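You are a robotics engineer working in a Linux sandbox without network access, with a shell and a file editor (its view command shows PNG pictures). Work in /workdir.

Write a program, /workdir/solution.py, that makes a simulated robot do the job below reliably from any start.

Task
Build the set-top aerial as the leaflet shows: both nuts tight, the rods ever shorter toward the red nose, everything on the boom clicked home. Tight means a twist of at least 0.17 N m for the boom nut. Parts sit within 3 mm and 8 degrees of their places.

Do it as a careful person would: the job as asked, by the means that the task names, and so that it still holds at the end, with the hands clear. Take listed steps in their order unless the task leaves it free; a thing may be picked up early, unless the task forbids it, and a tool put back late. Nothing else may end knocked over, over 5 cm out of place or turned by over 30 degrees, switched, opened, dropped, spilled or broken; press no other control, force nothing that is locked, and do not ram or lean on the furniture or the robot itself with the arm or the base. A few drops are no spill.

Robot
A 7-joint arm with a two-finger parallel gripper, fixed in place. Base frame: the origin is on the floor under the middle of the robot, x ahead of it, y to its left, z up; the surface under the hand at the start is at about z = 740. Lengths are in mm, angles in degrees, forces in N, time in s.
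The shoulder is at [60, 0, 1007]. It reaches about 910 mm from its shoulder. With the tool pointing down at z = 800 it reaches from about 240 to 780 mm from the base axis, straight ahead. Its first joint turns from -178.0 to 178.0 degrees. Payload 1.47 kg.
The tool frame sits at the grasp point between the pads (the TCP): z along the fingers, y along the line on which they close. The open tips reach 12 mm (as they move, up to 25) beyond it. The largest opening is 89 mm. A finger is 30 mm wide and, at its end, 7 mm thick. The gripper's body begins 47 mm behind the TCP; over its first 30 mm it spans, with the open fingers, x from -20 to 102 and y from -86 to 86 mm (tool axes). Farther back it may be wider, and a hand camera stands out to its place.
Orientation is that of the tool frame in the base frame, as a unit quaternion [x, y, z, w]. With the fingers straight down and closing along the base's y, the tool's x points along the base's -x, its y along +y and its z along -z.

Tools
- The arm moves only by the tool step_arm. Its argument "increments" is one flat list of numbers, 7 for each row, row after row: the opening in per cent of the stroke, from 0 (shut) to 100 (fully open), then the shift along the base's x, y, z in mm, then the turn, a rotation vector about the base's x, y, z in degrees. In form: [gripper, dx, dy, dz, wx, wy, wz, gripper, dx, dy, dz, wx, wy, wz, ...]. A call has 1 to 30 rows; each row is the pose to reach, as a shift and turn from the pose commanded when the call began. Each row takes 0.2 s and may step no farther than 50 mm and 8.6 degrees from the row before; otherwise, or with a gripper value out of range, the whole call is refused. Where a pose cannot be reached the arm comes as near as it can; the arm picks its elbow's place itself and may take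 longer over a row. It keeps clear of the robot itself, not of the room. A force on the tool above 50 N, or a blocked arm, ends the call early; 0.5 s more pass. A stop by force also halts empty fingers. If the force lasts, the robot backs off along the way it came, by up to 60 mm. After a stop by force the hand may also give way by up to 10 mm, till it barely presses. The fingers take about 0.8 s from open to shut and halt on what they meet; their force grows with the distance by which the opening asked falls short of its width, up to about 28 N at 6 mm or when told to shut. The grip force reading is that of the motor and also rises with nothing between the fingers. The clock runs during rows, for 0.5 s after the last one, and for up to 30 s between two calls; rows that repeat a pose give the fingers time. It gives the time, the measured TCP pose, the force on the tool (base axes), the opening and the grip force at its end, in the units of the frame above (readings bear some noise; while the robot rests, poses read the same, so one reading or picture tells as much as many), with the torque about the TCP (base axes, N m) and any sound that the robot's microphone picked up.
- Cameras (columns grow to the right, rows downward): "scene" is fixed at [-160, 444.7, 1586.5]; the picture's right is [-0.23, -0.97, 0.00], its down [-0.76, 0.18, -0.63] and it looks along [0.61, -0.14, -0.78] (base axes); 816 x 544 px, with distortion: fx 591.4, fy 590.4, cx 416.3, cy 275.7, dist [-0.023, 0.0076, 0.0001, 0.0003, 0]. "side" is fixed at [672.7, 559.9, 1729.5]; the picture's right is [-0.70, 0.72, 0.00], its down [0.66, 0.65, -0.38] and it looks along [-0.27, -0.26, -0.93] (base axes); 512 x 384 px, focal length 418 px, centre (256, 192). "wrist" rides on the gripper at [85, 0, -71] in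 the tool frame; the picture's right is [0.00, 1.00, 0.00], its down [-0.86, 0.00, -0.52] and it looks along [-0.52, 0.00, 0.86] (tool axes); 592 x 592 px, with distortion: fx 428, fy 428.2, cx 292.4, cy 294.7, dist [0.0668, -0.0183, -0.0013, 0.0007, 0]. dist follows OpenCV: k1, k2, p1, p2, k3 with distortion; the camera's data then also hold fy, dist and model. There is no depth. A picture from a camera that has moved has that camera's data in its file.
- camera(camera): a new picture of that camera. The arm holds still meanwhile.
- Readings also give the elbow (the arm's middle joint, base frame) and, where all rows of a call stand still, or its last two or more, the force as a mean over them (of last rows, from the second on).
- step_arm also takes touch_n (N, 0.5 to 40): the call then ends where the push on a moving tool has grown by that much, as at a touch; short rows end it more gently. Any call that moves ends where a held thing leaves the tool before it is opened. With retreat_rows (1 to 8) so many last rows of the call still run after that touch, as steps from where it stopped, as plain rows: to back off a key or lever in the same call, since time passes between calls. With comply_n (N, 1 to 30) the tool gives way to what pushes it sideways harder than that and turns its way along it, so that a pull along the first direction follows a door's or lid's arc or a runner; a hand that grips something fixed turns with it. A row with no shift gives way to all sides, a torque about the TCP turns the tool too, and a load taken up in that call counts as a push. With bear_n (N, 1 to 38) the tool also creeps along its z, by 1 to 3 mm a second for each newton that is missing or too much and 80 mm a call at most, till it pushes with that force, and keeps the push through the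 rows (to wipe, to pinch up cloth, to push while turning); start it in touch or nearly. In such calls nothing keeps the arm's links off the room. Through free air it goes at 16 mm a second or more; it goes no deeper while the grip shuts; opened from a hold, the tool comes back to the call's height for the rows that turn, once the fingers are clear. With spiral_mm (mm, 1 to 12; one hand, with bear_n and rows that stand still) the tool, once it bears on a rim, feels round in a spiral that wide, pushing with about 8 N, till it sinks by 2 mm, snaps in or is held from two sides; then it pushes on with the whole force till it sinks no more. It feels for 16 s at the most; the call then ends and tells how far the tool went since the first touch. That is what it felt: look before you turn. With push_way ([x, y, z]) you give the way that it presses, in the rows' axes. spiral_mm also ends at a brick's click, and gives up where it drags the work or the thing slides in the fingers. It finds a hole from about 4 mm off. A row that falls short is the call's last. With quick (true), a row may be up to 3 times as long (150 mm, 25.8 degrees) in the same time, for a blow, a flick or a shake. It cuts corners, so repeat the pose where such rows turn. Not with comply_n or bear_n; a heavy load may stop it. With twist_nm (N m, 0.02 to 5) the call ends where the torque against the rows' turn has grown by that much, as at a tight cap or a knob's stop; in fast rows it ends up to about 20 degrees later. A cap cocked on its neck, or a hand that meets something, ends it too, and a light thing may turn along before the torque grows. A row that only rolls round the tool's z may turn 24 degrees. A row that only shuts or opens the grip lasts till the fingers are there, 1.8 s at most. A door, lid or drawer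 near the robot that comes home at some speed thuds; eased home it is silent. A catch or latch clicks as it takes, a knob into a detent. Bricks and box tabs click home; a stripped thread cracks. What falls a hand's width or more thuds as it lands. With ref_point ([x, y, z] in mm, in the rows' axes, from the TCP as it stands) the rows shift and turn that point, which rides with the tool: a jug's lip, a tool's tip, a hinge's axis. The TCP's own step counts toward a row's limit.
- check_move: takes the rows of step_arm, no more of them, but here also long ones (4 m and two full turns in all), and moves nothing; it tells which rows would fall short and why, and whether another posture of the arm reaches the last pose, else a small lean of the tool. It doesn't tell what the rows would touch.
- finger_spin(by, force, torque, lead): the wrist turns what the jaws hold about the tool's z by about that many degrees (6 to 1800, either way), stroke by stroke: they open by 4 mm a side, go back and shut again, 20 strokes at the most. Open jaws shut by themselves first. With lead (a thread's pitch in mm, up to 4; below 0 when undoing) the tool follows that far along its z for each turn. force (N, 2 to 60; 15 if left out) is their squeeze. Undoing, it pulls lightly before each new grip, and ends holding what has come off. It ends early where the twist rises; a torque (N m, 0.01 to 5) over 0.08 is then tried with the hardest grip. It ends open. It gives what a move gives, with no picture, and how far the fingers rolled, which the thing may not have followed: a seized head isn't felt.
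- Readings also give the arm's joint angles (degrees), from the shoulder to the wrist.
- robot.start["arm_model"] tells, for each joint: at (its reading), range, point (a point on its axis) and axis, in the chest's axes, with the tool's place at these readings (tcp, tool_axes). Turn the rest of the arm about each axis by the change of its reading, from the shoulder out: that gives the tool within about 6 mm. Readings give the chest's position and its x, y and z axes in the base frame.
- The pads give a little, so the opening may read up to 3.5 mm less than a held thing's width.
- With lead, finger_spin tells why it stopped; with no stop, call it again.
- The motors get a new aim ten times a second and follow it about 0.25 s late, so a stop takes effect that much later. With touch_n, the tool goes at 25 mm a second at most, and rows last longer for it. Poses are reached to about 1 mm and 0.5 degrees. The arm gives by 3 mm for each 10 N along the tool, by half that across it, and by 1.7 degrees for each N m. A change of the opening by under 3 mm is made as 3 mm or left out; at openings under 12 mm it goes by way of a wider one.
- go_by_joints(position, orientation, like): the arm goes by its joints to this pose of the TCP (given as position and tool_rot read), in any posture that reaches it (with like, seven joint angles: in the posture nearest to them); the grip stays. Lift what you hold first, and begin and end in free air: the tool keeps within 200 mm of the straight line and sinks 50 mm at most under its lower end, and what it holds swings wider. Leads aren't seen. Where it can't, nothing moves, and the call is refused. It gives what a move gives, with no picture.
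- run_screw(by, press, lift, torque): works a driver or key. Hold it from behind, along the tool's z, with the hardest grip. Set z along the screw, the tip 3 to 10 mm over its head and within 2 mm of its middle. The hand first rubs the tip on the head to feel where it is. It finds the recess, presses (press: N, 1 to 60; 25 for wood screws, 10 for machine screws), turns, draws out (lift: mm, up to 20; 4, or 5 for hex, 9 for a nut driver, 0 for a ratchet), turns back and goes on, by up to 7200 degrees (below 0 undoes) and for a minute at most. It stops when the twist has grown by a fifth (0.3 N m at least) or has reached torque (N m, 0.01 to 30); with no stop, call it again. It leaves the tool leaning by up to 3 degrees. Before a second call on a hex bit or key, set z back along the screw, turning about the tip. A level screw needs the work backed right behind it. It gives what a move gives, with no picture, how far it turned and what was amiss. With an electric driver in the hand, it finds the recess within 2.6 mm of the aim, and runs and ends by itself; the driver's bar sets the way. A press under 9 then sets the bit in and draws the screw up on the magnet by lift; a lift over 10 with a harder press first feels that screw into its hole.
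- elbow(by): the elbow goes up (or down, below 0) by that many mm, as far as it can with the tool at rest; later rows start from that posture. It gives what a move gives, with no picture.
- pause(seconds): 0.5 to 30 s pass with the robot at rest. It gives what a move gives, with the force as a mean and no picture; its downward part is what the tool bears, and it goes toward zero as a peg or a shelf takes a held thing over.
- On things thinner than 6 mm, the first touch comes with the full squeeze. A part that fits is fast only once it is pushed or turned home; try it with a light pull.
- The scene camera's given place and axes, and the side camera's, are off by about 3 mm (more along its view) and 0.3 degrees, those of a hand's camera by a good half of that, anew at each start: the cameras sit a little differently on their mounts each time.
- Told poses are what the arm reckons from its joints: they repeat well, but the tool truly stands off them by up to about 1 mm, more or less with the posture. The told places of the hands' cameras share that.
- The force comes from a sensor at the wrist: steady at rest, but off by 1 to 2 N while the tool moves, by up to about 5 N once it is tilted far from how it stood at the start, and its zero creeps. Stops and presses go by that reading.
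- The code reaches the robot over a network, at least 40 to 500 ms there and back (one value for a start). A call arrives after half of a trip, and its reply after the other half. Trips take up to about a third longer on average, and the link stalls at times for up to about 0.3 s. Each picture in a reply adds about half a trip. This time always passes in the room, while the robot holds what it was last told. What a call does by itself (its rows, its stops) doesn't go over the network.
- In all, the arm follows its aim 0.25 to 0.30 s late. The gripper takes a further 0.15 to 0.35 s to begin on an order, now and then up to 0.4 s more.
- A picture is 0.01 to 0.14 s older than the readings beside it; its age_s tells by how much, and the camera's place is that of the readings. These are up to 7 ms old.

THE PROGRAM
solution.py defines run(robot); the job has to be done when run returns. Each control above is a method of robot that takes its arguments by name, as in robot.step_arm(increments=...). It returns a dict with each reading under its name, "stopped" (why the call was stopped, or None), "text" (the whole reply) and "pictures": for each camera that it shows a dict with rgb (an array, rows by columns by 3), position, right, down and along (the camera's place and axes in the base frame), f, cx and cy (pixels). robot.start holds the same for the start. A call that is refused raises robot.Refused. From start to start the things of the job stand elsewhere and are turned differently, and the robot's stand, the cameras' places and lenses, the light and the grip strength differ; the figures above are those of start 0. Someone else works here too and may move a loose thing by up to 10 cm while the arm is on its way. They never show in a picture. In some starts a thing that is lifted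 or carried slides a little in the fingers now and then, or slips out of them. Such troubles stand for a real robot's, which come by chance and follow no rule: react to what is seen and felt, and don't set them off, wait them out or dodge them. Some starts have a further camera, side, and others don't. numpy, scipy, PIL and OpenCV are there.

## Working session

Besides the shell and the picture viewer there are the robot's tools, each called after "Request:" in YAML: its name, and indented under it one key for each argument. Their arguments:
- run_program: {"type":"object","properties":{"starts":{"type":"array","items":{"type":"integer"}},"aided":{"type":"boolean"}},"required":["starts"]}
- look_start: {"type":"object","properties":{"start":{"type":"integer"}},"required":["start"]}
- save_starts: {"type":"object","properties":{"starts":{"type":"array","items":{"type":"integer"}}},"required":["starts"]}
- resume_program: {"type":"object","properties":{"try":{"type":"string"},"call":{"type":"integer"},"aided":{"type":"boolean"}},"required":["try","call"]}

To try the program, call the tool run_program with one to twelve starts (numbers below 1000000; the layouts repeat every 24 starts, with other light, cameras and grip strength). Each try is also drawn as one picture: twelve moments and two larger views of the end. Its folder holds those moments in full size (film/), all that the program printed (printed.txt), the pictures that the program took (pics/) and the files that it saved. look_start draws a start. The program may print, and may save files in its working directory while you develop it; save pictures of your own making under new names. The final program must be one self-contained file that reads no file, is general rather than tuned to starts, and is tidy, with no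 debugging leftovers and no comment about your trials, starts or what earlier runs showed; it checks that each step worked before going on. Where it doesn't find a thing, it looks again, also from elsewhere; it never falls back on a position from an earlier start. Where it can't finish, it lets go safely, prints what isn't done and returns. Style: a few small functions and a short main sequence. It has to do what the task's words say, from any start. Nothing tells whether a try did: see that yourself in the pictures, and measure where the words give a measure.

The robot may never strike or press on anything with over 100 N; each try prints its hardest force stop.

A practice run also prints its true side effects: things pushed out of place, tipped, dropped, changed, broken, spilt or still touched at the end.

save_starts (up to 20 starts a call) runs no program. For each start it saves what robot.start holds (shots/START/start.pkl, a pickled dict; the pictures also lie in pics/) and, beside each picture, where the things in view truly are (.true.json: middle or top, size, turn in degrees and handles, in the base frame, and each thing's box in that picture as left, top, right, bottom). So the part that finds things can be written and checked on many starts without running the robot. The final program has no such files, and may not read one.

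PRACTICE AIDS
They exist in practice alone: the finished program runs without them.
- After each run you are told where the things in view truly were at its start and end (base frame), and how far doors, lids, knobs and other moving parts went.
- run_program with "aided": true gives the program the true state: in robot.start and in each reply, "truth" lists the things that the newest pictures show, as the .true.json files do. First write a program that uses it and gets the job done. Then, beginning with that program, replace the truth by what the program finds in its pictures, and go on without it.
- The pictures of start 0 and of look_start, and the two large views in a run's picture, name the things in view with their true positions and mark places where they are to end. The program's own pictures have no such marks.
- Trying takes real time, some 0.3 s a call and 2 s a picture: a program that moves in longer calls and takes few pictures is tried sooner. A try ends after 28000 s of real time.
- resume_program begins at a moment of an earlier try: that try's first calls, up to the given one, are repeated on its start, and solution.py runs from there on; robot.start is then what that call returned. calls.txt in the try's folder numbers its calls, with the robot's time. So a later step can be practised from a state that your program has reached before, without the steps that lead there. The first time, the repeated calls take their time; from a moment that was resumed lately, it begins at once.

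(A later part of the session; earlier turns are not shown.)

```bash
cd /workdir; sed -n '103,$p' tab.txt | grep -v "aerial rod.* -45.0 0 \[748.0, 773.0\]" | sed 's/\[0.0, 1.0.*//' | cut -c1-90
```

```text
== 6 [109.7, 404.5, 1051.4] 
   aerial boom        [296, 294, 763] [384, 21, 14] -45.0 0 [756.0, 770.0] 
   aerial rod         [298, 234, 757] [18, 180, 25] -135.0 90 [748.0, 766.0] 
   boom nut           [494, 223, 754] [23, 23, 13] 115.0 0 [748.0, 761.0] 
   boom nut           [477, 168, 754] [23, 23, 13] -70.0 0 [748.0, 761.0] 
   boom pillar        [136, 441, 768] [18, 18, 40] -108.0 0 [748.0, 788.0] 
   boom pillar        [253, 423, 768] [18, 18, 40] -117.0 0 [748.0, 788.0] 
   terminal box       [322, 357, 764] [24, 34, 33] -45.0 0 [748.0, 781.0] 
   terminal box lid   [373, 306, 755] [24, 34, 14] -54.0 0 [748.0, 762.0] 
   twin-rod reflector [435, 499, 779] [18, 270, 63] 45.0 0 [748.0, 811.0] 
== 7 [401.7, 230.0, 1058.6] [-0.002, 1.0, 0.0, -0.001] [48.7, -13.4, -13.1, 115.5, -3.0, 7
   aerial boom        [296, 364, 763] [384, 21, 14] -45.0 0 [756.0, 770.0] 
   aerial rod         [175, 561, 757] [18, 240, 25] 131.0 90 [748.0, 766.0] 
   boom nut           [560, 410, 754] [23, 23, 13] 98.0 0 [748.0, 761.0] 
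   boom nut           [448, 276, 754] [23, 23, 13] 145.0 0 [748.0, 761.0] 
   boom pillar        [247, 549, 768] [18, 18, 40] -106.0 0 [748.0, 788.0] 
   boom pillar        [312, 621, 768] [18, 18, 40] 165.0 0 [748.0, 788.0] 
   terminal box       [213, 382, 758] [24, 34, 33] 167.0 77 [736.0, 779.0] 
   terminal box lid   [418, 342, 755] [24, 34, 14] -10.0 0 [748.0, 762.0] 
   twin-rod reflector [452, 547, 779] [18, 270, 63] 50.0 0 [748.0, 811.0] 
== 8 [317.8, 416.0, 1085.3] 
   aerial boom        [261, 400, 763] [384, 21, 14] -45.0 0 [756.0, 770.0] 
   aerial rod         [130, 797, 753] [18, 160, 25] 139.0 114 [740.0, 767.0] 
   boom nut           [397, 335, 754] [23, 23, 13] 127.0 0 [748.0, 761.0] 
   boom nut           [495, 400, 754] [23, 23, 13] -37.0 0 [748.0, 761.0] 
   boom pillar        [44, 716, 760] [18, 18, 40] 93.0 0 [740.0, 780.0] 
   boom pillar        [225, 629, 768] [18, 18, 40] 85.0 0 [748.0, 788.0] 
   terminal box       [236, 519, 760] [24, 34, 33] 77.0 90 [748.0, 772.0] 
   terminal box lid   [293, 429, 755] [24, 34, 14] -161.0 0 [748.0, 762.0] 
   twin-rod reflector [399, 605, 779] [18, 270, 63] 45.0 0 [748.0, 811.0] 
== 9 [387.5, 90.6, 1083.4] [-0.001, 1.0, 0.0, 0.0] [70.3, -37.6, -38.3, 122.2, -22.3, 89.1
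   aerial boom        [261, 400, 763] [384, 21, 14] -45.0 0 [756.0, 770.0] 
   boom nut           [575, 455, 754] [23, 23, 13] -13.0 0 [748.0, 761.0] 
   boom nut           [496, 386, 754] [23, 23, 13] 103.0 0 [748.0, 761.0] 
   boom pillar        [121, 490, 768] [18, 18, 40] 22.0 0 [748.0, 788.0] 
   boom pillar        [310, 276, 760] [18, 18, 40] 162.0 0 [740.0, 780.0] 
   terminal box       [188, 569, 760] [24, 34, 33] -64.0 90 [748.0, 772.0] 
   terminal box lid   [327, 423, 755] [24, 34, 14] -45.0 0 [748.0, 762.0] 
   twin-rod reflector [399, 605, 779] [18, 270, 63] 45.0 0 [748.0, 811.0] 
== 10 [384.2, 131.8, 1097.6] [-0.001, 1.0, -0.001, 0.0] [71.5, -32.4, -35.5, 118.4, -18.2,
   aerial boom        [332, 329, 763] [384, 21, 14] -45.0 0 [756.0, 770.0] 
   aerial rod         [214, 691, 757] [18, 160, 25] -44.0 90 [748.0, 766.0] 
   aerial rod         [217, 585, 757] [18, 140, 25] -43.0 90 [748.0, 766.0] 
   boom nut           [551, 303, 754] [23, 23, 13] -62.0 0 [748.0, 761.0] 
   boom nut           [617, 359, 754] [23, 23, 13] -143.0 0 [748.0, 761.0] 
   boom pillar        [280, 522, 768] [18, 18, 40] 81.0 0 [748.0, 788.0] 
   boom pillar        [254, 470, 768] [18, 18, 40] 180.0 0 [748.0, 788.0] 
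   terminal box       [329, 259, 755] [24, 34, 33] -135.0 100 [739.0, 771.0] 
   terminal box lid   [428, 295, 755] [24, 34, 14] 88.0 0 [748.0, 762.0] 
   twin-rod reflector [470, 534, 779] [18, 270, 63] 45.0 0 [748.0, 811.0] 
== 11 [443.3, 133.2, 1025.7] [0.001, 1.0, 0.0, 0.001] [93.5, -34.0, -59.3, 120.3, -29.3, 8
   aerial boom        [332, 258, 763] [384, 21, 14] -45.0 0 [756.0, 770.0] 
   aerial rod         [132, 538, 757] [18, 160, 25] -49.0 90 [748.0, 766.0] 
   boom nut           [477, 176, 754] [23, 23, 13] -67.0 0 [748.0, 761.0] 
   boom nut           [628, 315, 754] [23, 23, 13] 62.0 0 [748.0, 761.0] 
   boom pillar        [271, 378, 768] [18, 18, 40] -154.0 0 [748.0, 788.0] 
   boom pillar        [276, 257, 768] [18, 18, 40] -143.0 0 [748.0, 788.0] 
   terminal box       [325, 501, 760] [24, 34, 33] -165.0 90 [748.0, 772.0] 
   terminal box lid   [361, 296, 755] [24, 34, 14] 168.0 0 [748.0, 762.0] 
   twin-rod reflector [470, 463, 779] [18, 270, 63] 45.0 0 [748.0, 811.0] 
== 12 [463.1, -17.5, 995.1] [-0.002, 1.0, -0.002, -0.002] [83.0, 62.7, -116.4, 121.5, 52.7
   aerial boom        [296, 364, 763] [384, 21, 14] -45.0 0 [756.0, 770.0] 
   aerial rod         [656, 199, 753] [18, 220, 25] -30.0 115 [740.0, 767.0] 
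   aerial rod         [182, 414, 757] [18, 200, 25] -135.0 90 [748.0, 766.0] 
   aerial rod         [174, 748, 757] [18, 160, 25] 136.0 90 [748.0, 766.0] 
   boom nut           [586, 468, 754] [23, 23, 13] -71.0 0 [748.0, 761.0] 
   boom nut           [539, 357, 754] [23, 23, 13] 135.0 0 [748.0, 761.0] 
   boom pillar        [201, 523, 768] [18, 18, 40] -97.0 0 [748.0, 788.0] 
   boom pillar        [247, 480, 768] [18, 18, 40] 123.0 0 [748.0, 788.0] 
   terminal box       [322, 428, 764] [24, 34, 33] -45.0 0 [748.0, 781.0] 
   terminal box lid   [362, 388, 755] [24, 34, 14] -45.0 0 [748.0, 762.0] 
   twin-rod reflector [435, 569, 779] [18, 270, 63] 45.0 0 [748.0, 811.0] 
== 13 [409.6, 342.6, 1053.8] 
   aerial boom        [296, 364, 763] [384, 21, 14] -45.0 0 [756.0, 770.0] 
   boom nut           [375, 346, 754] [23, 23, 13] 38.0 0 [748.0, 761.0] 
   boom nut           [552, 459, 754] [23, 23, 13] 76.0 0 [748.0, 761.0] 
   boom pillar        [308, 419, 768] [18, 18, 40] 168.0 0 [748.0, 788.0] 
   boom pillar        [211, 369, 760] [18, 18, 40] -14.0 0 [740.0, 780.0] 
   terminal box       [296, 305, 760] [24, 34, 33] -147.0 90 [748.0, 772.0] 
   terminal box lid   [362, 387, 755] [24, 34, 14] -45.0 0 [748.0, 762.0] 
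   twin-rod reflector [434, 597, 779] [18, 270, 63] 39.0 0 [748.0, 811.0] 
== 14 [435.5, 199.5, 1048.1] [-0.001, 1.0, 0.0, 0.0] [65.6, -12.9, -33.7, 114.7, -7.3, 76.
   aerial boom        [296, 364, 763] [384, 21, 14] -45.0 0 [756.0, 770.0] 
   aerial rod         [659, 216, 757] [18, 220, 25] -46.0 90 [748.0, 766.0] 
   aerial rod         [560, 344, 757] [18, 180, 25] -61.0 90 [748.0, 766.0] 
   boom nut           [396, 332, 754] [23, 23, 13] 48.0 0 [748.0, 761.0] 
   boom nut           [537, 438, 754] [23, 23, 13] 30.0 0 [748.0, 761.0] 
   boom pillar        [304, 605, 768] [18, 18, 40] -63.0 0 [748.0, 788.0] 
   boom pillar        [276, 474, 768] [18, 18, 40] -45.0 0 [748.0, 788.0] 
   terminal box       [313, 405, 760] [24, 34, 33] -64.0 90 [748.0, 772.0] 
   terminal box lid   [362, 388, 755] [24, 34, 14] -45.0 0 [748.0, 762.0] 
   twin-rod reflector [435, 569, 779] [18, 270, 63] 45.0 0 [748.0, 811.0] 
== 15 [221.1, 452.6, 1032.0] 
   aerial boom        [261, 329, 763] [384, 21, 14] -45.0 0 [756.0, 770.0] 
   aerial rod         [139, 738, 749] [18, 200, 25] -51.0 90 [740.0, 758.0] 
   aerial rod         [155, 701, 757] [18, 160, 25] -47.0 90 [748.0, 766.0] 
   aerial rod         [128, 559, 757] [18, 140, 25] 128.0 90 [748.0, 766.0] 
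   boom nut           [545, 377, 754] [23, 23, 13] -100.0 0 [748.0, 761.0] 
   boom nut           [468, 286, 754] [23, 23, 13] -129.0 0 [748.0, 761.0] 
   boom pillar        [251, 552, 768] [18, 18, 40] 84.0 0 [748.0, 788.0] 
   boom pillar        [96, 580, 768] [18, 18, 40] -129.0 0 [748.0, 788.0] 
   terminal box       [286, 393, 764] [24, 34, 33] -45.0 0 [748.0, 781.0] 
   terminal box lid   [318, 327, 755] [24, 34, 14] 52.0 0 [748.0, 762.0] 
   twin-rod reflector [399, 534, 779] [18, 270, 63] 45.0 0 [748.0, 811.0] 
== 16 [285.5, 301.5, 991.6] [-0.001, 1.0, 0.0, 0.0] [53.2, -18.8, 0.0, 131.9, 0.0, 66.9, -
   aerial boom        [402, 258, 763] [384, 21, 14] -45.0 0 [756.0, 770.0] 
   aerial rod         [732, 43, 749] [18, 220, 25] 142.0 90 [740.0, 758.0] 
   boom nut           [509, 241, 754] [23, 23, 13] -45.0 0 [748.0, 761.0] 
   boom nut           [586, 210, 754] [23, 23, 13] 150.0 0 [748.0, 761.0] 
   boom pillar        [243, 472, 768] [18, 18, 40] -161.0 0 [748.0, 788.0] 
   boom pillar        [387, 506, 768] [18, 18, 40] -50.0 0 [748.0, 788.0] 
   terminal box       [428, 322, 764] [24, 34, 33] -45.0 0 [748.0, 781.0] 
   terminal box lid   [674, 328, 755] [24, 34, 14] -67.0 0 [748.0, 762.0] 
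   twin-rod reflector [541, 463, 779] [18, 270, 63] 45.0 0 [748.0, 811.0] 
== 17 [149.4, 419.6, 1074.1] 
   aerial boom        [402, 329, 763] [384, 21, 14] -45.0 0 [756.0, 770.0] 
   boom nut           [509, 311, 754] [23, 23, 13] -45.0 0 [748.0, 761.0] 
   boom nut           [665, 415, 754] [23, 23, 13] -159.0 0 [748.0, 761.0] 
   boom pillar        [395, 579, 768] [18, 18, 40] 116.0 0 [748.0, 788.0] 
   boom pillar        [399, 397, 768] [18, 18, 40] 162.0 0 [748.0, 788.0] 
   terminal box       [341, 495, 760] [24, 34, 33] -3.0 90 [748.0, 772.0] 
   terminal box lid   [433, 359, 755] [24, 34, 14] -55.0 0 [748.0, 762.0] 
   twin-rod reflector [556, 544, 779] [18, 270, 63] 35.0 0 [748.0, 811.0] 
== 18 [460.7, 42.7, 1054.2] [0.002, 1.0, 0.001, 0.0] [88.8, -42.3, -59.6, 115.5, -35.4, 89
   aerial boom        [332, 329, 763] [384, 21, 14] -45.0 0 [756.0, 770.0] 
   aerial rod         [261, 680, 757] [18, 200, 25] 125.0 90 [748.0, 766.0] 
   boom nut           [322, 286, 754] [23, 23, 13] 46.0 0 [748.0, 761.0] 
   boom nut           [377, 390, 754] [23, 23, 13] -32.0 0 [748.0, 761.0] 
   boom pillar        [312, 542, 768] [18, 18, 40] -47.0 0 [748.0, 788.0] 
   boom pillar        [336, 420, 768] [18, 18, 40] 49.0 0 [748.0, 788.0] 
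   terminal box       [384, 210, 759] [24, 34, 33] -135.0 109 [740.0, 778.0] 
   terminal box lid   [588, 412, 755] [24, 34, 14] -25.0 0 [748.0, 762.0] 
   twin-rod reflector [470, 534, 779] [18, 270, 63] 45.0 0 [748.0, 811.0] 
== 19 [456.4, 278.0, 1028.2] [0.001, 1.0, 0.001, 0.001] [32.4, 0.9, 2.6, 105.8, -0.1, 73.2
   aerial boom        [402, 329, 763] [384, 21, 14] -45.0 0 [756.0, 770.0] 
   aerial rod         [741, 171, 757] [18, 220, 25] -49.0 90 [748.0, 766.0] 
   aerial rod         [205, 615, 757] [18, 160, 25] -50.0 90 [748.0, 766.0] 
   boom nut           [697, 373, 754] [23, 23, 13] 17.0 0 [748.0, 761.0] 
   boom nut           [620, 312, 754] [23, 23, 13] -170.0 0 [748.0, 761.0] 
   boom pillar        [378, 405, 768] [18, 18, 40] 135.0 0 [748.0, 788.0] 
   boom pillar        [226, 528, 768] [18, 18, 40] -74.0 0 [748.0, 788.0] 
   terminal box       [428, 392, 764] [24, 34, 33] -45.0 0 [748.0, 781.0] 
   terminal box lid   [462, 326, 755] [24, 34, 14] 61.0 0 [748.0, 762.0] 
   twin-rod reflector [541, 534, 779] [18, 270, 63] 45.0 0 [748.0, 811.0] 
== 20 [197.2, 317.7, 1004.0] [0.002, 1.0, -0.001, -0.002] [63.2, -25.3, 2.9, 135.1, 1.4, 7
   aerial boom        [332, 329, 763] [384, 21, 14] -45.0 0 [756.0, 770.0] 
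   boom nut           [361, 373, 754] [23, 23, 13] 67.0 0 [748.0, 761.0] 
   boom nut           [572, 316, 754] [23, 23, 13] 111.0 0 [748.0, 761.0] 
   boom pillar        [319, 446, 768] [18, 18, 40] -179.0 0 [748.0, 788.0] 
   boom pillar        [352, 591, 768] [18, 18, 40] -90.0 0 [748.0, 788.0] 
   terminal box       [192, 395, 755] [24, 34, 33] -138.0 102 [740.0, 770.0] 
   terminal box lid   [397, 352, 755] [24, 34, 14] -45.0 0 [748.0, 762.0] 
   twin-rod reflector [470, 534, 779] [18, 270, 63] 45.0 0 [748.0, 811.0] 
== 21 [375.9, 109.1, 1066.0] [-0.001, 1.0, 0.0, -0.001] [67.9, -36.8, -35.3, 126.2, -20.3,
   aerial boom        [332, 258, 763] [384, 21, 14] -45.0 0 [756.0, 770.0] 
   aerial rod         [156, 568, 757] [18, 160, 25] 130.0 90 [748.0, 766.0] 
   boom nut           [612, 355, 754] [23, 23, 13] 107.0 0 [748.0, 761.0] 
   boom nut           [529, 224, 754] [23, 23, 13] 151.0 0 [748.0, 761.0] 
   boom pillar        [292, 462, 768] [18, 18, 40] 59.0 0 [748.0, 788.0] 
   boom pillar        [329, 374, 768] [18, 18, 40] -171.0 0 [748.0, 788.0] 
   terminal box       [357, 322, 764] [24, 34, 33] -45.0 0 [748.0, 781.0] 
   terminal box lid   [397, 282, 755] [24, 34, 14] -45.0 0 [748.0, 762.0] 
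   twin-rod reflector [470, 463, 779] [18, 270, 63] 45.0 0 [748.0, 811.0] 
== 22 [447.2, -119.3, 991.2] [-0.001, 1.0, 0.0, 0.0] [-104.0, -49.7, 65.4, 123.3, 44.1, 84
   aerial boom        [373, 230, 763] [384, 21, 14] 133.0 0 [756.0, 770.0] 
   aerial rod         [636, 223, 757] [18, 180, 25] 131.0 90 [748.0, 766.0] 
   aerial rod         [183, 587, 750] [18, 160, 25] -159.0 90 [737.0, 762.0] 
   boom nut           [568, 113, 754] [23, 23, 13] -166.0 0 [748.0, 761.0] 
   boom nut           [516, 163, 754] [23, 23, 13] -45.0 0 [748.0, 761.0] 
   boom pillar        [341, 460, 768] [18, 18, 40] 64.0 0 [748.0, 788.0] 
   boom pillar        [370, 307, 768] [18, 18, 40] -170.0 0 [748.0, 788.0] 
   terminal box       [289, 229, 755] [24, 34, 33] -135.0 101 [740.0, 771.0] 
   terminal box lid   [433, 246, 755] [24, 34, 14] -45.0 0 [748.0, 762.0] 
   twin-rod reflector [505, 428, 779] [18, 270, 63] 45.0 0 [748.0, 811.0] 
== 23 [428.8, 179.1, 1041.5] [-0.001, 1.0, 0.0, -0.001] [85.4, -22.7, -50.2, 118.1, -17.7,
   aerial boom        [367, 223, 763] [384, 21, 14] -45.0 0 [756.0, 770.0] 
   boom nut           [693, 266, 754] [23, 23, 13] 154.0 0 [748.0, 761.0] 
   boom nut           [617, 291, 754] [23, 23, 13] -175.0 0 [748.0, 761.0] 
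   boom pillar        [365, 599, 768] [18, 18, 40] -35.0 0 [748.0, 788.0] 
   boom pillar        [344, 304, 768] [18, 18, 40] 81.0 0 [748.0, 788.0] 
   terminal box       [392, 287, 764] [24, 34, 33] -45.0 0 [748.0, 781.0] 
   terminal box lid   [515, 61, 755] [24, 34, 14] -37.0 0 [748.0, 762.0] 
   twin-rod reflector [505, 428, 779] [18, 270, 63] 45.0 0 [748.0, 811.0] 
```

View /workdir/v/scenes1.png

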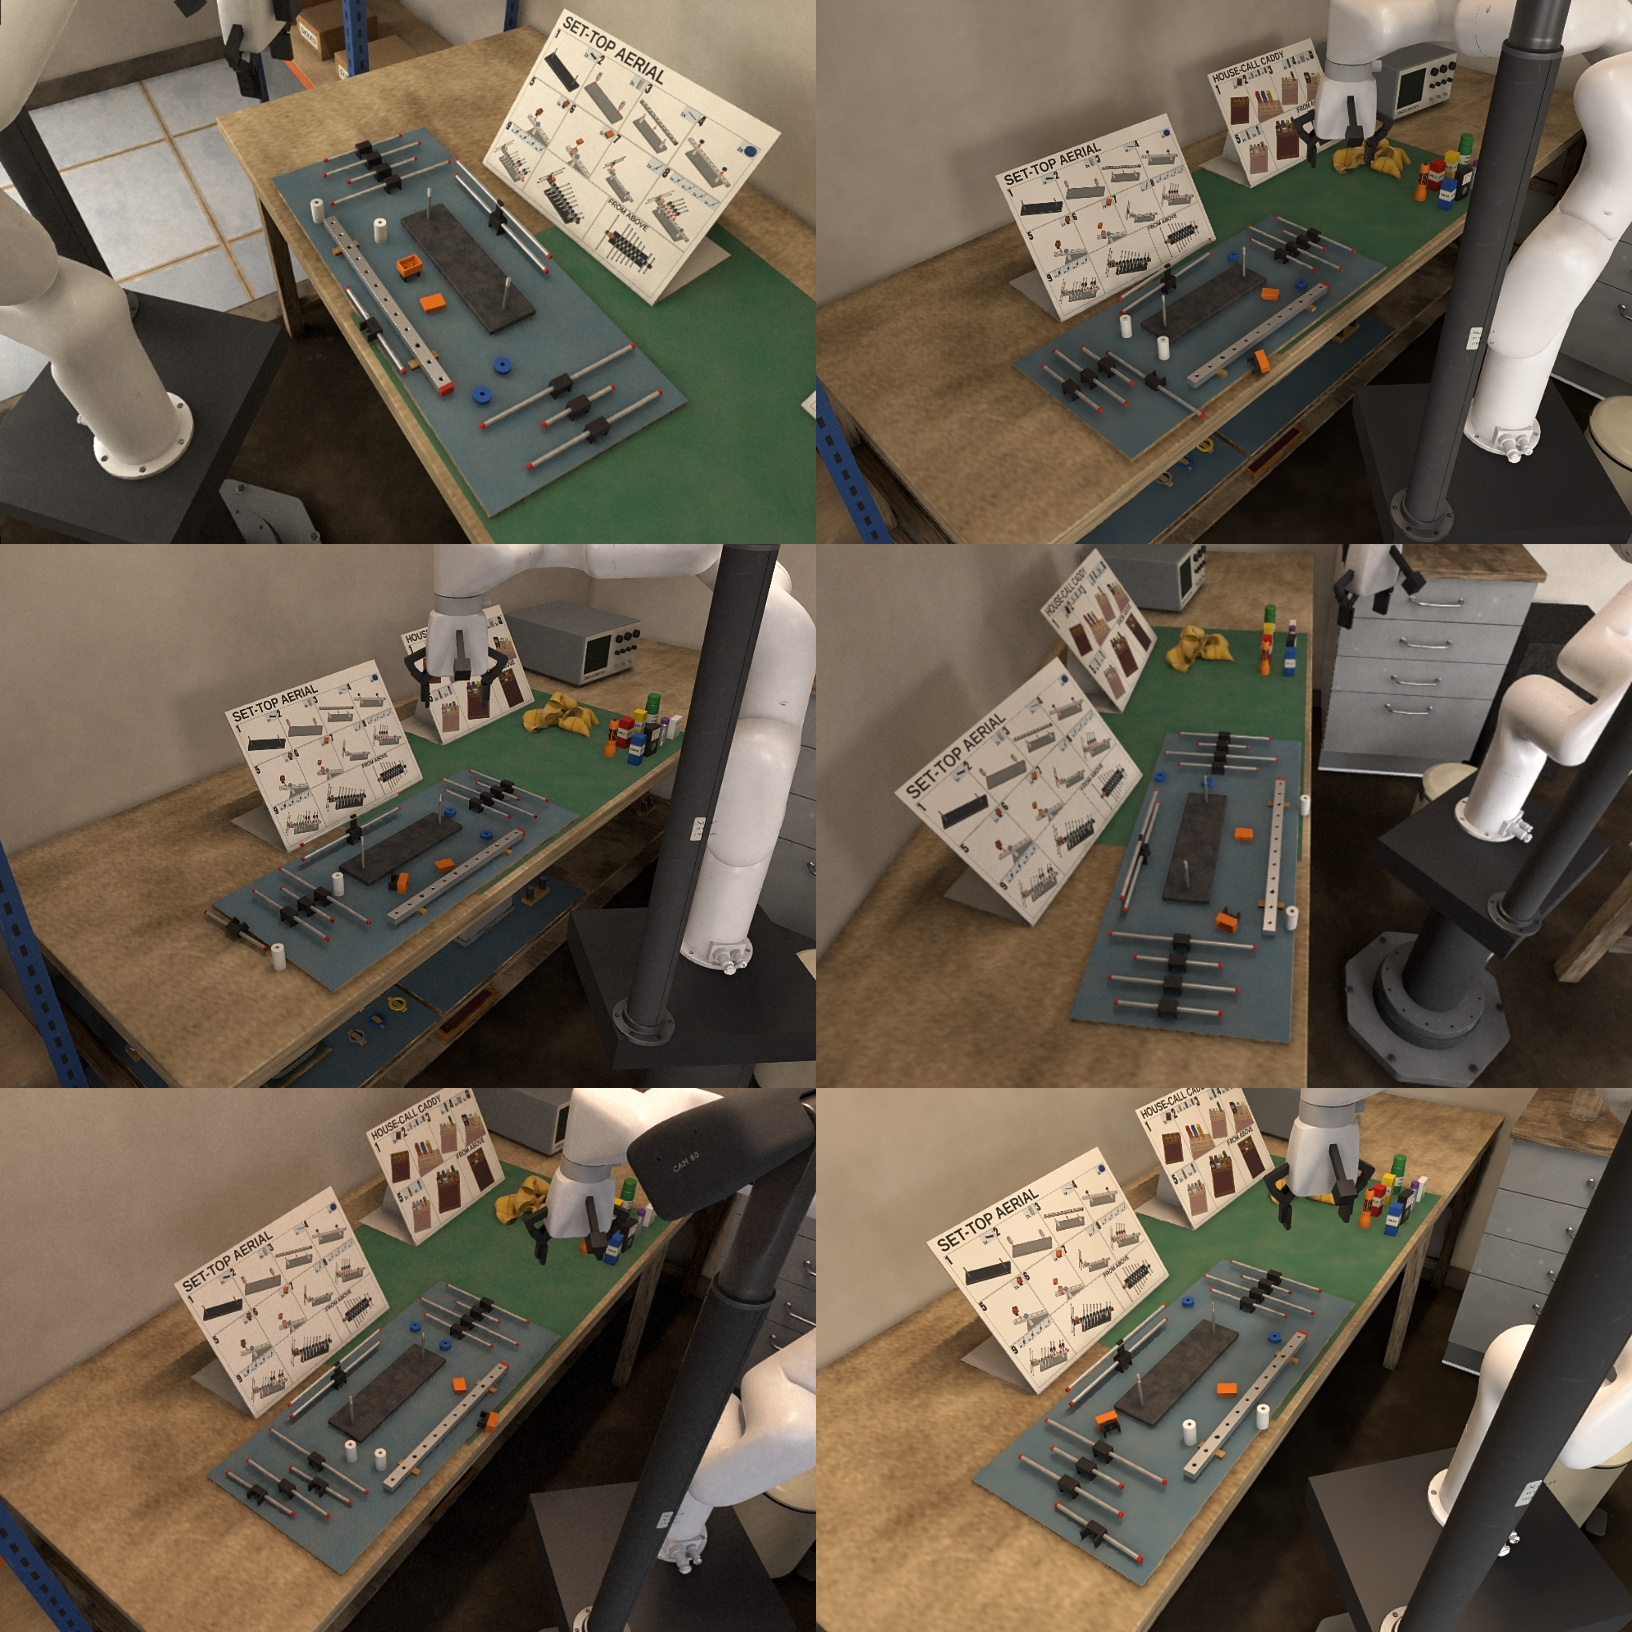

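```bash
cd /workdir; cat > cam.py <<'E'
import numpy as np, cv2, json
from PIL import Image
def load(p):
    d=json.load(open(p.replace('.png','.json')))
    for k in ('position','right','down','along'): d[k]=np.array(d[k],float)
    d['rgb']=np.array(Image.open(p).convert('RGB'))
    return d
def K(p): return np.array([[p['f'],0,p['cx']],[0,p.get('fy',p['f']),p['cy']],[0,0,1.]])
def D(p): return np.array(p.get('dist',[0,0,0,0,0]),float)
def R(p): return np.array([p['right'],p['down'],p['along']])
def ray(p,uv):
    n=cv2.undistortPoints(np.array(uv,float).reshape(-1,1,2),K(p),D(p)).reshape(-1,2)
    return np.c_[n,np.ones(len(n))]@R(p)
def onz(p,uv,z):
    r=ray(p,uv); return p['position']+r*((z-p['position'][2])/r[:,2])[:,None]
def proj(p,X):
    c=(np.array(X,float).reshape(-1,3)-p['position'])@R(p).T
    return cv2.projectPoints(c,np.zeros(3),np.zeros(3),K(p),D(p))[0].reshape(-1,2)
def tri(ps,uvs):
    A=np.zeros((3,3));b=np.zeros(3)
    for p,uv in zip(ps,uvs):
        r=ray(p,uv)[0]; r/=np.linalg.norm(r); M=np.eye(3)-np.outer(r,r); A+=M;b+=M@p['position']
    return np.linalg.solve(A,b)
E
python3 -c "
from cam import *
p=load('shots/0/pics/000_scene.png')
print(onz(p,[(208,328),(148,413),(319,532),(540,210)],740))
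p=load('shots/2/pics/000_scene.png')
print(onz(p,[(652,886-544),(471,740-544)],740))
print(onz(p,[(777,700-544),(551,581-544)],950))
"
cat > solution.py <<'E'
import numpy as np, os, sys, time
from scipy.spatial.transform import Rotation as Rot

def down(yaw):
    return Rot.from_euler('z',yaw,degrees=True)*Rot.from_quat([0,1,0,0])

class Arm:
    def __init__(s,robot):
        s.robot=robot; s.r=robot.start; s.g=100
    def go(s,p,R,**kw):
        p0=np.array(s.r['position']); R0=Rot.from_quat(s.r['tool_rot'])
        d=np.array(p)-p0; w=np.degrees((R*R0.inv()).as_rotvec())
        n=int(max(np.linalg.norm(d)/40,np.linalg.norm(w)/8))+1
        rows=[]
        for i in range(1,n+1): rows+=[s.g,*(d*i/n),*(w*i/n)]
        t=time.time()
        s.r=s.robot.step_arm(increments=[float(x) for x in rows],**kw)
        print(time.time()-t,list(s.r['pictures']),s.r['text'])
        return s.r
    def look(s,target,yaw,dist,lean=0):
        R=down(yaw)*Rot.from_euler('y',lean,degrees=True)
        al=R.apply([-.5161,0,.8565])
        s.go(np.array(target)-al*dist-R.apply([85,0,-71]),R)
        t=time.time()
        r=s.robot.camera(camera='wrist')
        print(time.time()-t)
        return r

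def run(robot):
    print(os.getcwd(),os.listdir('.'),sys.path)
    print([x for x in dir(robot) if not x.startswith('_')])
    a=Arm(robot)
    U=np.array([1,-1,0])/2**.5; V=np.array([1,1,0])/2**.5
    c=np.array([600,600,850.])
    a.look(c,45,400,-10)
    for du in (-110,0,110):
        for dv in (-40,40):
            a.look(c+U*du+(V*.7+[0,0,.7])*dv,45,250,-10)
E
```

```text
[[469.16763669 666.36312177 740.        ]
 [328.08973269 759.66318632 740.        ]
 [ 93.12506998 522.52830693 740.        ]
 [610.22692394  10.44130402 740.        ]]
[[809.67373554 442.30693687 740.        ]
 [514.28648858 742.25670799 740.        ]]
[[947.87969501 631.85532593 950.        ]
 [624.182449   958.16183654 950.        ]]
```

```bash
cd /workdir; sed -i 's/c=np.array(\[600,600,850.\])/c=np.array([685,590,850.])/' solution.py
```

```text
(no output)
```

Request:
run_program:
  starts: [0]

```text
start 0: the program ran to its end; ended at 8 s after 14 calls; force stops 0; side effects: none; picture: runs/003_start0/film.png
truly, at the start (base frame, mm): aerial boom middle [358.0, 274.0, 763.0], turned -45.0 degrees; boom pillar middle [261.0, 426.0, 768.0], turned 43.0 degrees; boom pillar middle [325.0, 404.0, 768.0], turned 44.0 degrees; boom nut middle [642.0, 366.0, 754.0], turned -160.0 degrees; boom nut middle [438.0, 264.0, 754.0], turned -132.0 degrees; aerial rod middle [647.0, 209.0, 760.0], turned -45.0 degrees; aerial rod middle [306.0, 549.0, 760.0], turned -45.0 degrees; aerial rod middle [701.0, 155.0, 760.0], turned -45.0 degrees; aerial rod middle [252.0, 603.0, 760.0], turned -45.0 degrees; aerial rod middle [594.0, 242.0, 757.0], turned -57.0 degrees; aerial rod middle [226.0, 630.0, 760.0], turned -45.0 degrees; aerial rod middle [279.0, 576.0,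 760.0], turned -45.0 degrees; aerial rod middle [674.0, 182.0, 760.0], turned -45.0 degrees; twin-rod reflector middle [506.0, 499.0, 779.0], turned 45.0 degrees; terminal box middle [307.0, 493.0, 760.0], turned -138.0 degrees; terminal box lid middle [433.0, 317.0, 755.0], turned -45.0 degrees
truly, at the end (base frame, mm): aerial boom middle [358.0, 274.0, 763.0], turned -45.0 degrees; boom pillar middle [261.0, 426.0, 768.0], turned 43.0 degrees; boom pillar middle [325.0, 404.0, 768.0], turned 44.0 degrees; boom nut middle [642.0, 366.0, 754.0], turned -160.0 degrees; boom nut middle [438.0, 264.0, 754.0], turned -132.0 degrees; aerial rod middle [647.0, 209.0, 760.0], turned -45.0 degrees; aerial rod middle [306.0, 549.0, 760.0], turned -45.0 degrees; aerial rod middle [701.0, 155.0, 760.0], turned -45.0 degrees; aerial rod middle [252.0, 603.0, 760.0], turned -45.0 degrees; aerial rod middle [594.0, 242.0, 757.0], turned -57.0 degrees; aerial rod middle [226.0, 630.0, 760.0], turned -45.0 degrees; aerial rod middle [279.0, 576.0, 760.0], turned -45.0 degrees; aerial rod middle [674.0, 182.0, 760.0], turned -45.0 degrees; twin-rod reflector middle [506.0, 499.0, 779.0], turned 45.0 degrees; terminal box middle [307.0, 493.0, 760.0], turned -138.0 degrees; terminal box lid middle [433.0, 317.0, 755.0], turned -45.0 degrees

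chest axes: [[1.0, 0.0, 0.0], [0.0, 1.0, 0.0], [0.0, 0.0, 1.0]]
0.4501316547393799
0.21851372718811035 [] clock: 5.1
position: [555.6, 512.5, 1033.6]
tool_rot: [-0.368, 0.926, 0.032, 0.08]
force: [0.3, 0.3, 0.1]
wrist_torque: [-0.05, 0.04, 0.0]
finger_gap: 88.8
finger_force: 0.0
joint angles: [42.1, 57.1, 19.4, 22.7, -17.6, 91.4, -173.9]
elbow: [251.1, 195.9, 1124.0]
out of reach, approached as far as the arm can: row 1 (row 1: joint 7 at its end (1 is at the shoulder); short by 25.0 mm and 0.0 degrees)
joints allow a turn about the tool's z of: [350.0, 0.0]
chest position: [-0.1, -0.0, 1006.9]
chest axes: [[1.0, 0.0, 0.0], [0.0, 1.0, 0.0], [0.0, 0.0, 1.0]]
0.6348507404327393
0.24358892440795898 [] clock: 6.2
position: [555.4, 512.5, 1033.0]
tool_rot: [-0.369, 0.926, 0.032, 0.079]
force: [0.2, 0.2, 0.1]
wrist_torque: [-0.03, 0.03, -0.01]
finger_gap: 88.8
finger_force: 0.0
joint angles: [42.1, 57.2, 19.4, 22.7, -17.6, 91.4, -173.9]
elbow: [251.1, 195.9, 1124.0]
out of reach, approached as far as the arm can: row 1 (row 1: joint 7 at its end (1 is at the shoulder); short by 38.0 mm and 1.0 degrees)
joints allow a turn about the tool's z of: [350.0, 0.0]
chest position: [-0.1, -0.0, 1006.9]
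chest axes: [[1.0, 0.0, 0.0], [0.0, 1.0, 0.0], [0.0, 0.0, 1.0]]
0.4146120548248291
0.26883435249328613 [] clock: 7.4
position: [582.3, 497.5, 1017.0]
tool_rot: [-0.37, 0.925, 0.035, 0.082]
force: [0.3, 0.3, -0.3]
wrist_torque: [-0.03, 0.04, -0.01]
finger_gap: 88.8
finger_force: 0.0
joint angles: [39.5, 59.7, 21.4, 21.3, -19.1, 90.0, -176.4]
elbow: [262.0, 190.9, 1113.0]
out of reach, approached as far as the arm can: row 2 (row 2: joint 7 at its end (1 is at the shoulder); short by 35.0 mm and 0.0 degrees)
joints allow a turn about the tool's z of: [350.0, 0.0]
chest position: [-0.1, -0.0, 1006.9]
chest axes: [[1.0, 0.0, 0.0], [0.0, 1.0, 0.0], [0.0, 0.0, 1.0]]
0.453444242477417
0.20343351364135742 [] clock: 8.3
position: [583.5, 496.7, 1015.8]
tool_rot: [-0.37, 0.925, 0.034, 0.082]
force: [0.1, 0.2, -0.5]
wrist_torque: [-0.02, 0.01, -0.01]
finger_gap: 88.8
finger_force: 0.1
joint angles: [39.3, 59.9, 22.1, 21.0, -19.8, 90.2, -176.5]
elbow: [262.9, 191.1, 1111.8]
out of reach, approached as far as the arm can: row 1 (row 1: joint 7 at its end (1 is at the shoulder); short by 37.0 mm and 0.0 degrees)
joints allow a turn about the tool's z of: [350.0, 0.0]
chest position: [-0.1, -0.0, 1006.9]
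chest axes: [[1.0, 0.0, 0.0], [0.0, 1.0, 0.0], [0.0, 0.0, 1.0]]
0.4768083095550537
```

```bash
cd /workdir; ls -R runs/003_start0 | head -60; head -30 runs/003_start0/printed.txt; cat runs/003_start0/calls.txt; python3 -c "
from PIL import Image
import glob
f=sorted(glob.glob('runs/003_start0/pics/*wrist.png'));print(f)
W=Image.new('RGB',(592*2,592*2))
for i,k in enumerate([1,2,4,6]): W.paste(Image.open(f[k]).rotate(180),((i%2)*592,(i//2)*592))
W.save('v/a.png')"
```

```text
runs/003_start0:
calls.txt
film
film.png
pics
printed.txt
solution.py

runs/003_start0/film:
00_0s.png
01_0s.png
02_0s.png
03_5s.png
04_5s.png
05_5s.png
06_5s.png
07_5s.png
08_5s.png
09_8s.png
10_8s.png
11_8s.png

runs/003_start0/pics:
000_scene.json
000_scene.png
000_side.json
000_side.png
000_wrist.json
000_wrist.png
002_wrist.json
002_wrist.png
004_wrist.json
004_wrist.png
006_wrist.json
006_wrist.png
009_wrist.json
009_wrist.png
011_wrist.json
011_wrist.png
013_wrist.json
013_wrist.png
015_wrist.json
015_wrist.png
['Refused', 'start']
0.5989253520965576 [] clock: 2.0
position: [556.2, 465.6, 1093.6]
tool_rot: [-0.361, 0.929, 0.034, 0.075]
force: [0.7, 0.1, -0.6]
wrist_torque: [-0.01, 0.1, 0.01]
finger_gap: 88.8
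finger_force: 0.0
joint angles: [37.7, 49.0, 20.2, 26.8, -16.0, 96.0, -175.5]
elbow: [249.8, 168.9, 1162.1]
out of reach, approached as far as the arm can: row 6 (row 6: joint 7 at its end (1 is at the shoulder); short by 13.0 mm and 3.0 degrees)
joints allow a turn about the tool's z of: [360.0, 0.0]
chest position: [0.0, -0.0, 1006.9]
chest axes: [[1.0, -0.0001, 0.0], [0.0001, 1.0, 0.0], [0.0, 0.0, 1.0]]
0.520235538482666
0.3293905258178711 [] clock: 3.2
position: [549.0, 510.9, 1044.6]
tool_rot: [-0.368, 0.926, 0.03, 0.079]
force: [0.2, 0.1, -0.3]
wrist_torque: [-0.02, 0.02, 0.01]
finger_gap: 88.8
finger_force: 0.2
joint angles: [42.5, 56.5, 19.7, 21.9, -18.0, 93.0, -173.5]
elbow: [248.0, 197.0, 1128.0]
out of reach, approached as far as the arm can: row 2 (row 2: joint 7 at its end (1 is at the shoulder); short by 10.0 mm and 0.0 degrees)
joints allow a turn about the tool's z of: [350.0, 0.0]
chest position: [-0.1, -0.0, 1006.9]
chest axes: [[1.0, 0.0001, 0.0], [-0.0001, 1.0, 0.0], [0.0, 0.0, 1.0]]
0.43111276626586914
1 2.0 s step_arm
2 2.1 s camera
3 3.2 s step_arm
4 3.3 s camera
5 4.2 s step_arm
6 4.2 s camera
7 5.1 s step_arm
8 5.2 s camera
9 6.2 s step_arm
10 6.3 s camera
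11 7.4 s step_arm
12 7.4 s camera
13 8.3 s step_arm
14 8.3 s camera
['runs/003_start0/pics/000_wrist.png', 'runs/003_start0/pics/002_wrist.png', 'runs/003_start0/pics/004_wrist.png', 'runs/003_start0/pics/006_wrist.png', 'runs/003_start0/pics/009_wrist.png', 'runs/003_start0/pics/011_wrist.png', 'runs/003_start0/pics/013_wrist.png', 'runs/003_start0/pics/015_wrist.png']
```

View /workdir/v/a.png

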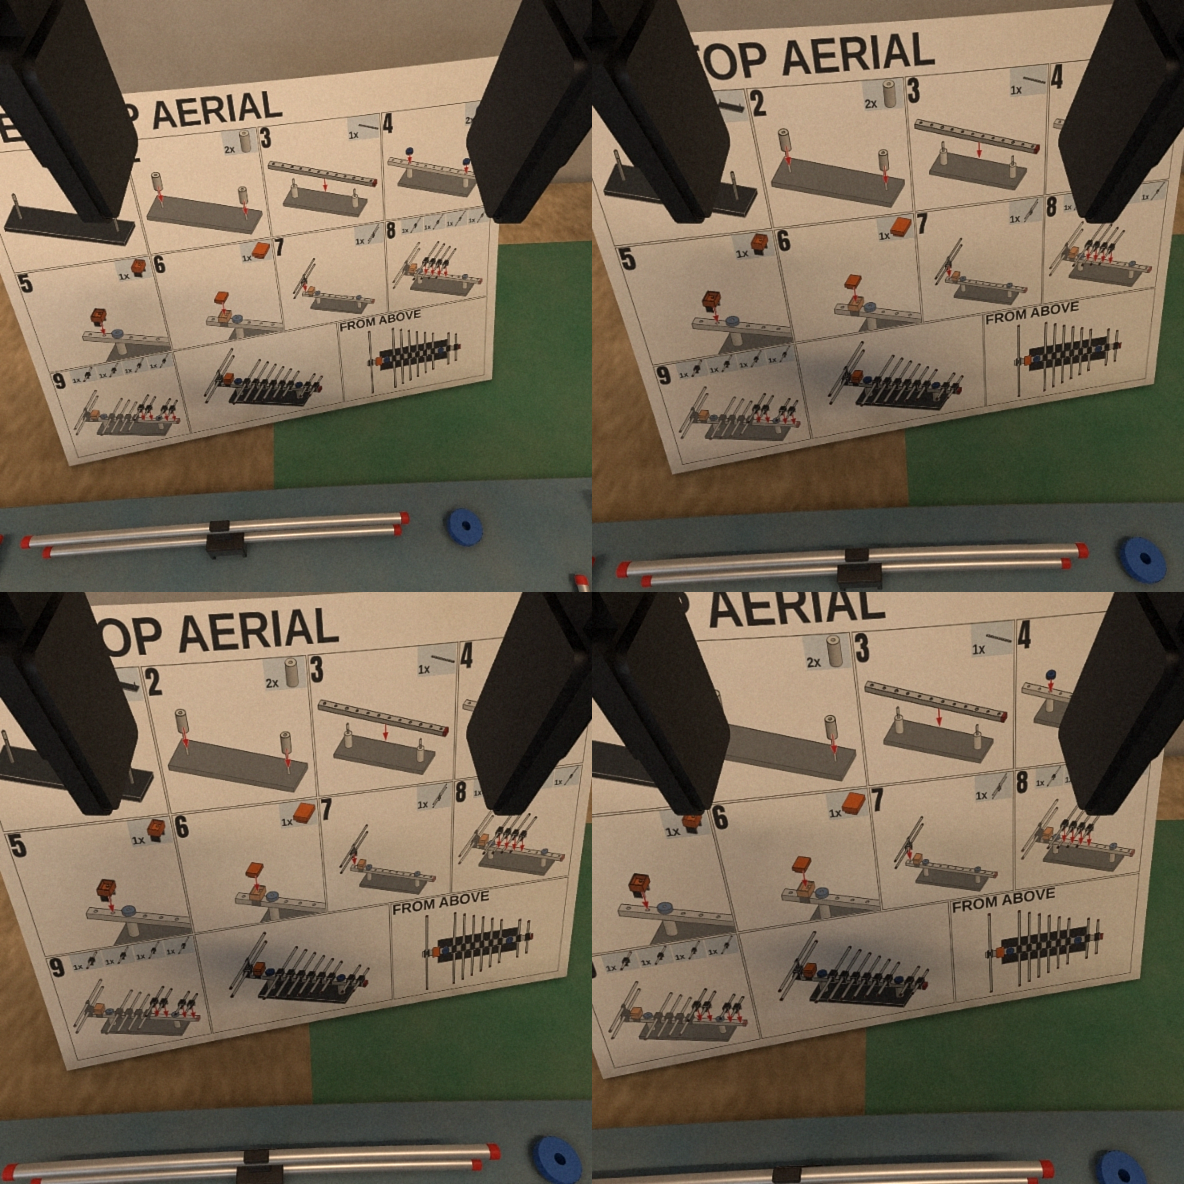

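```bash
cd /workdir; python3 -c "
from cam import *
a=load('runs/003_start0/pics/002_wrist.png');b=load('runs/003_start0/pics/015_wrist.png');s=load('runs/003_start0/pics/000_scene.png')
f=lambda x,y:(591-x,591-y)
print(onz(a,[f(70,465),f(492,378)],740))
print(tri([a,s],[f(70,465),(208,328)]))
print(tri([a,s],[f(261,138),(178,129)]))
print(tri([a,s],[f(24,282),(139,250)]))
print(tri([a,s],[f(387,126),(219,94)]))
"
```

```text
[[449.44304444 657.85339515 740.        ]
 [796.50429003 408.97564757 740.        ]]
[452.9873614  655.94617022 755.19351319]
[714.41059431 650.66806322 966.67853191]
[514.85933221 722.56681267 900.24096228]
[799.70372774 582.44936343 966.95201976]
```

```bash
cd /workdir; python3 -c "
from PIL import Image
a=Image.open('runs/003_start0/pics/015_wrist.png').rotate(180)
W=Image.new('RGB',(1500,1100))
W.paste(a.crop((150,290,560,440)).resize((1500,550),Image.LANCZOS),(0,0))
W.paste(a.crop((10,190,420,340)).resize((1500,550),Image.LANCZOS),(0,550))
W.save('v/a.png')"
```

```text
(no output)
```

View /workdir/v/a.png

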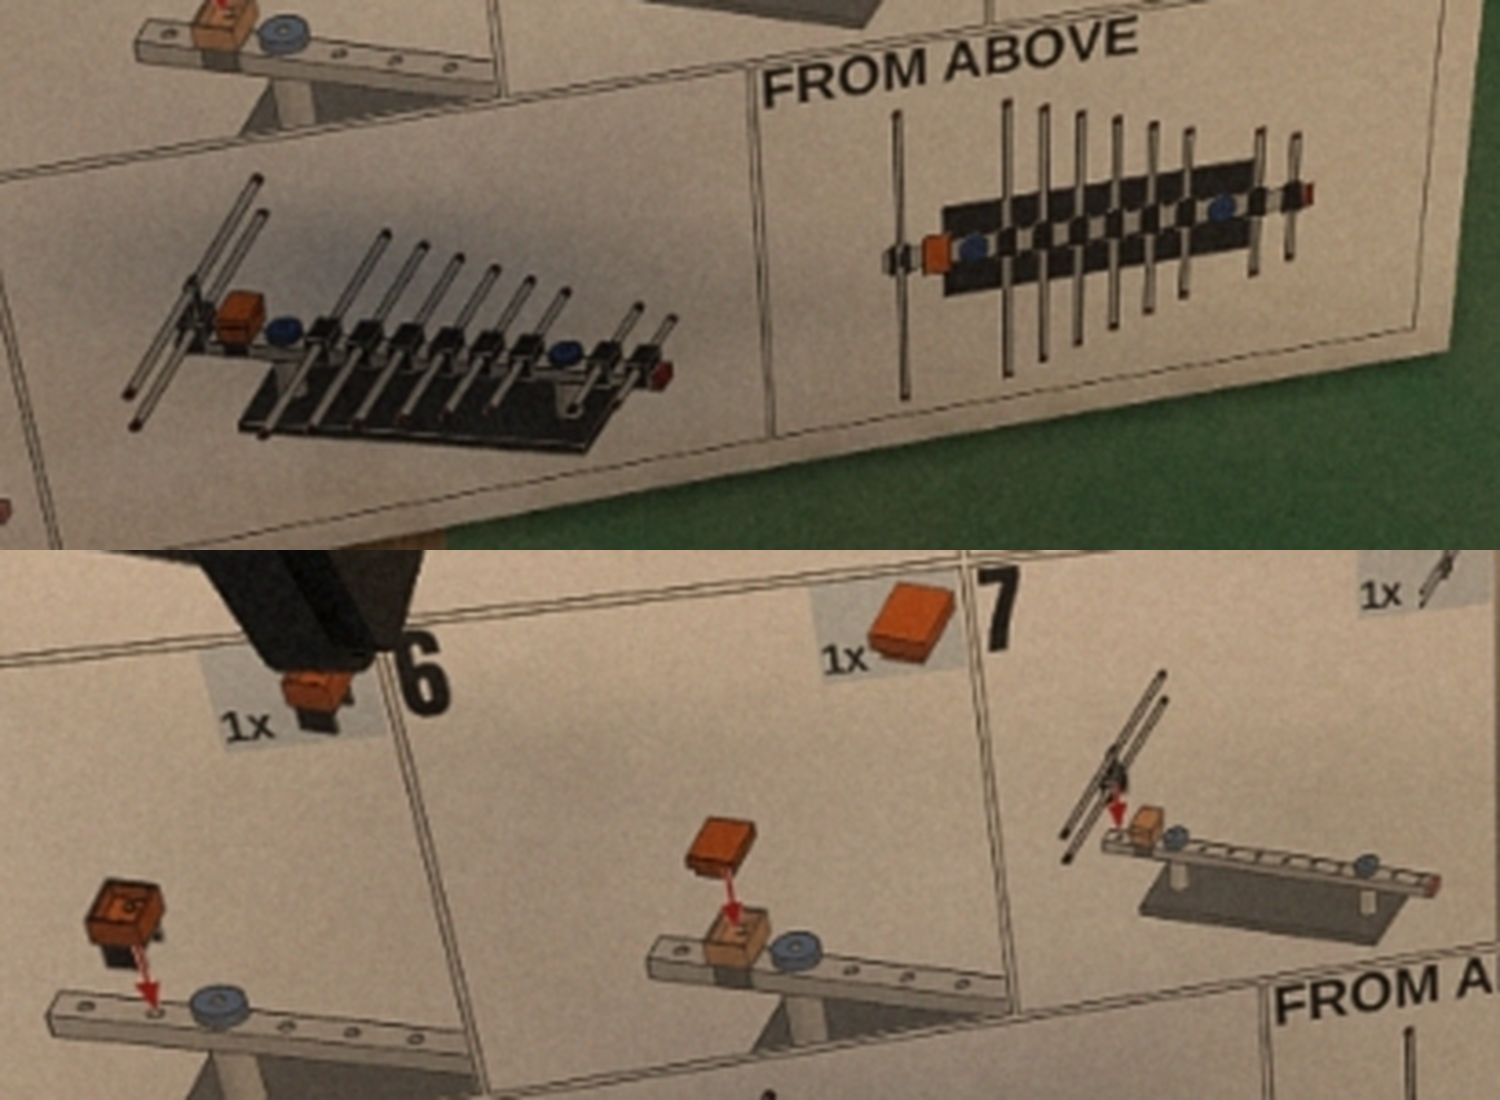

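```bash
cd /workdir; cat > ex.py <<'E'
import numpy as np, os, sys, time
from scipy.spatial.transform import Rotation as Rot
U=np.array([1,-1,0])/2**.5; V=np.array([1,1,0])/2**.5; Z=np.array([0,0,1.])
def down(yaw):
    return Rot.from_euler('z',yaw,degrees=True)*Rot.from_quat([0,1,0,0])
class Arm:
    def __init__(s,robot):
        s.robot=robot; s.r=robot.start; s.g=100; s.yaw=0
    def go(s,p,R,v=40,**kw):
        p0=np.array(s.r['position']); R0=Rot.from_quat(s.r['tool_rot'])
        d=np.array(p)-p0; w=np.degrees((R*R0.inv()).as_rotvec())
        n=int(max(np.linalg.norm(d)/v,np.linalg.norm(w)/8))+1
        rows=[]
        for i in range(1,n+1): rows+=[s.g,*(d*i/n),*(w*i/n)]
        s.r=s.robot.step_arm(increments=[float(x) for x in rows],**kw)
        t=[l for l in s.r['text'].split('\n') if not l.startswith(('chest','elbow'))]
        print(' | '.join(t))
        return s.r
    def turn(s,yaw,z=950):
        p=np.array(s.r['position']); p[2]=max(p[2],z)
        s.go(p,down(s.yaw))
        while abs(yaw-s.yaw)>.1:
            s.yaw+=np.clip(yaw-s.yaw,-150,150); s.go(p,down(s.yaw))
    def look(s,target,yaw,dist,lean=0,off=0):
        R=down(yaw)*Rot.from_euler('y',lean,degrees=True)
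        al=R.apply(Rot.from_euler('y',off,degrees=True).apply([-.5161,0,.8565]))
        p=np.array(target)-al*dist-R.apply([85,0,-71])
        if abs(yaw-s.yaw)>1: s.turn(yaw)
        s.go([p[0],p[1],max(p[2],880)],R)
        s.go(p,R)
        return s.robot.camera(camera='wrist')
E
cat > solution.py <<'E'
import sys; sys.path.insert(0,'/workdir')
from ex import *
def run(robot):
    a=Arm(robot)
    P=dict(box=[307,493,760],rodt=[594,242,757],rod=[306,549,760],lid=[433,317,755],nut=[438,264,754],pil=[325,404,768],refl=[506,499,779],stud=[385,490,790])
    for yaw in (-45,-135,-225):
        for k,p in P.items():
            a.look(p,yaw,175 if k not in('refl','stud') else 190,-12)
    a.turn(-135)
    a.look([358,274,770],-135,420,31)
    a.look([450,410,770],-135,330,31)
E
```

```text
(no output)
```

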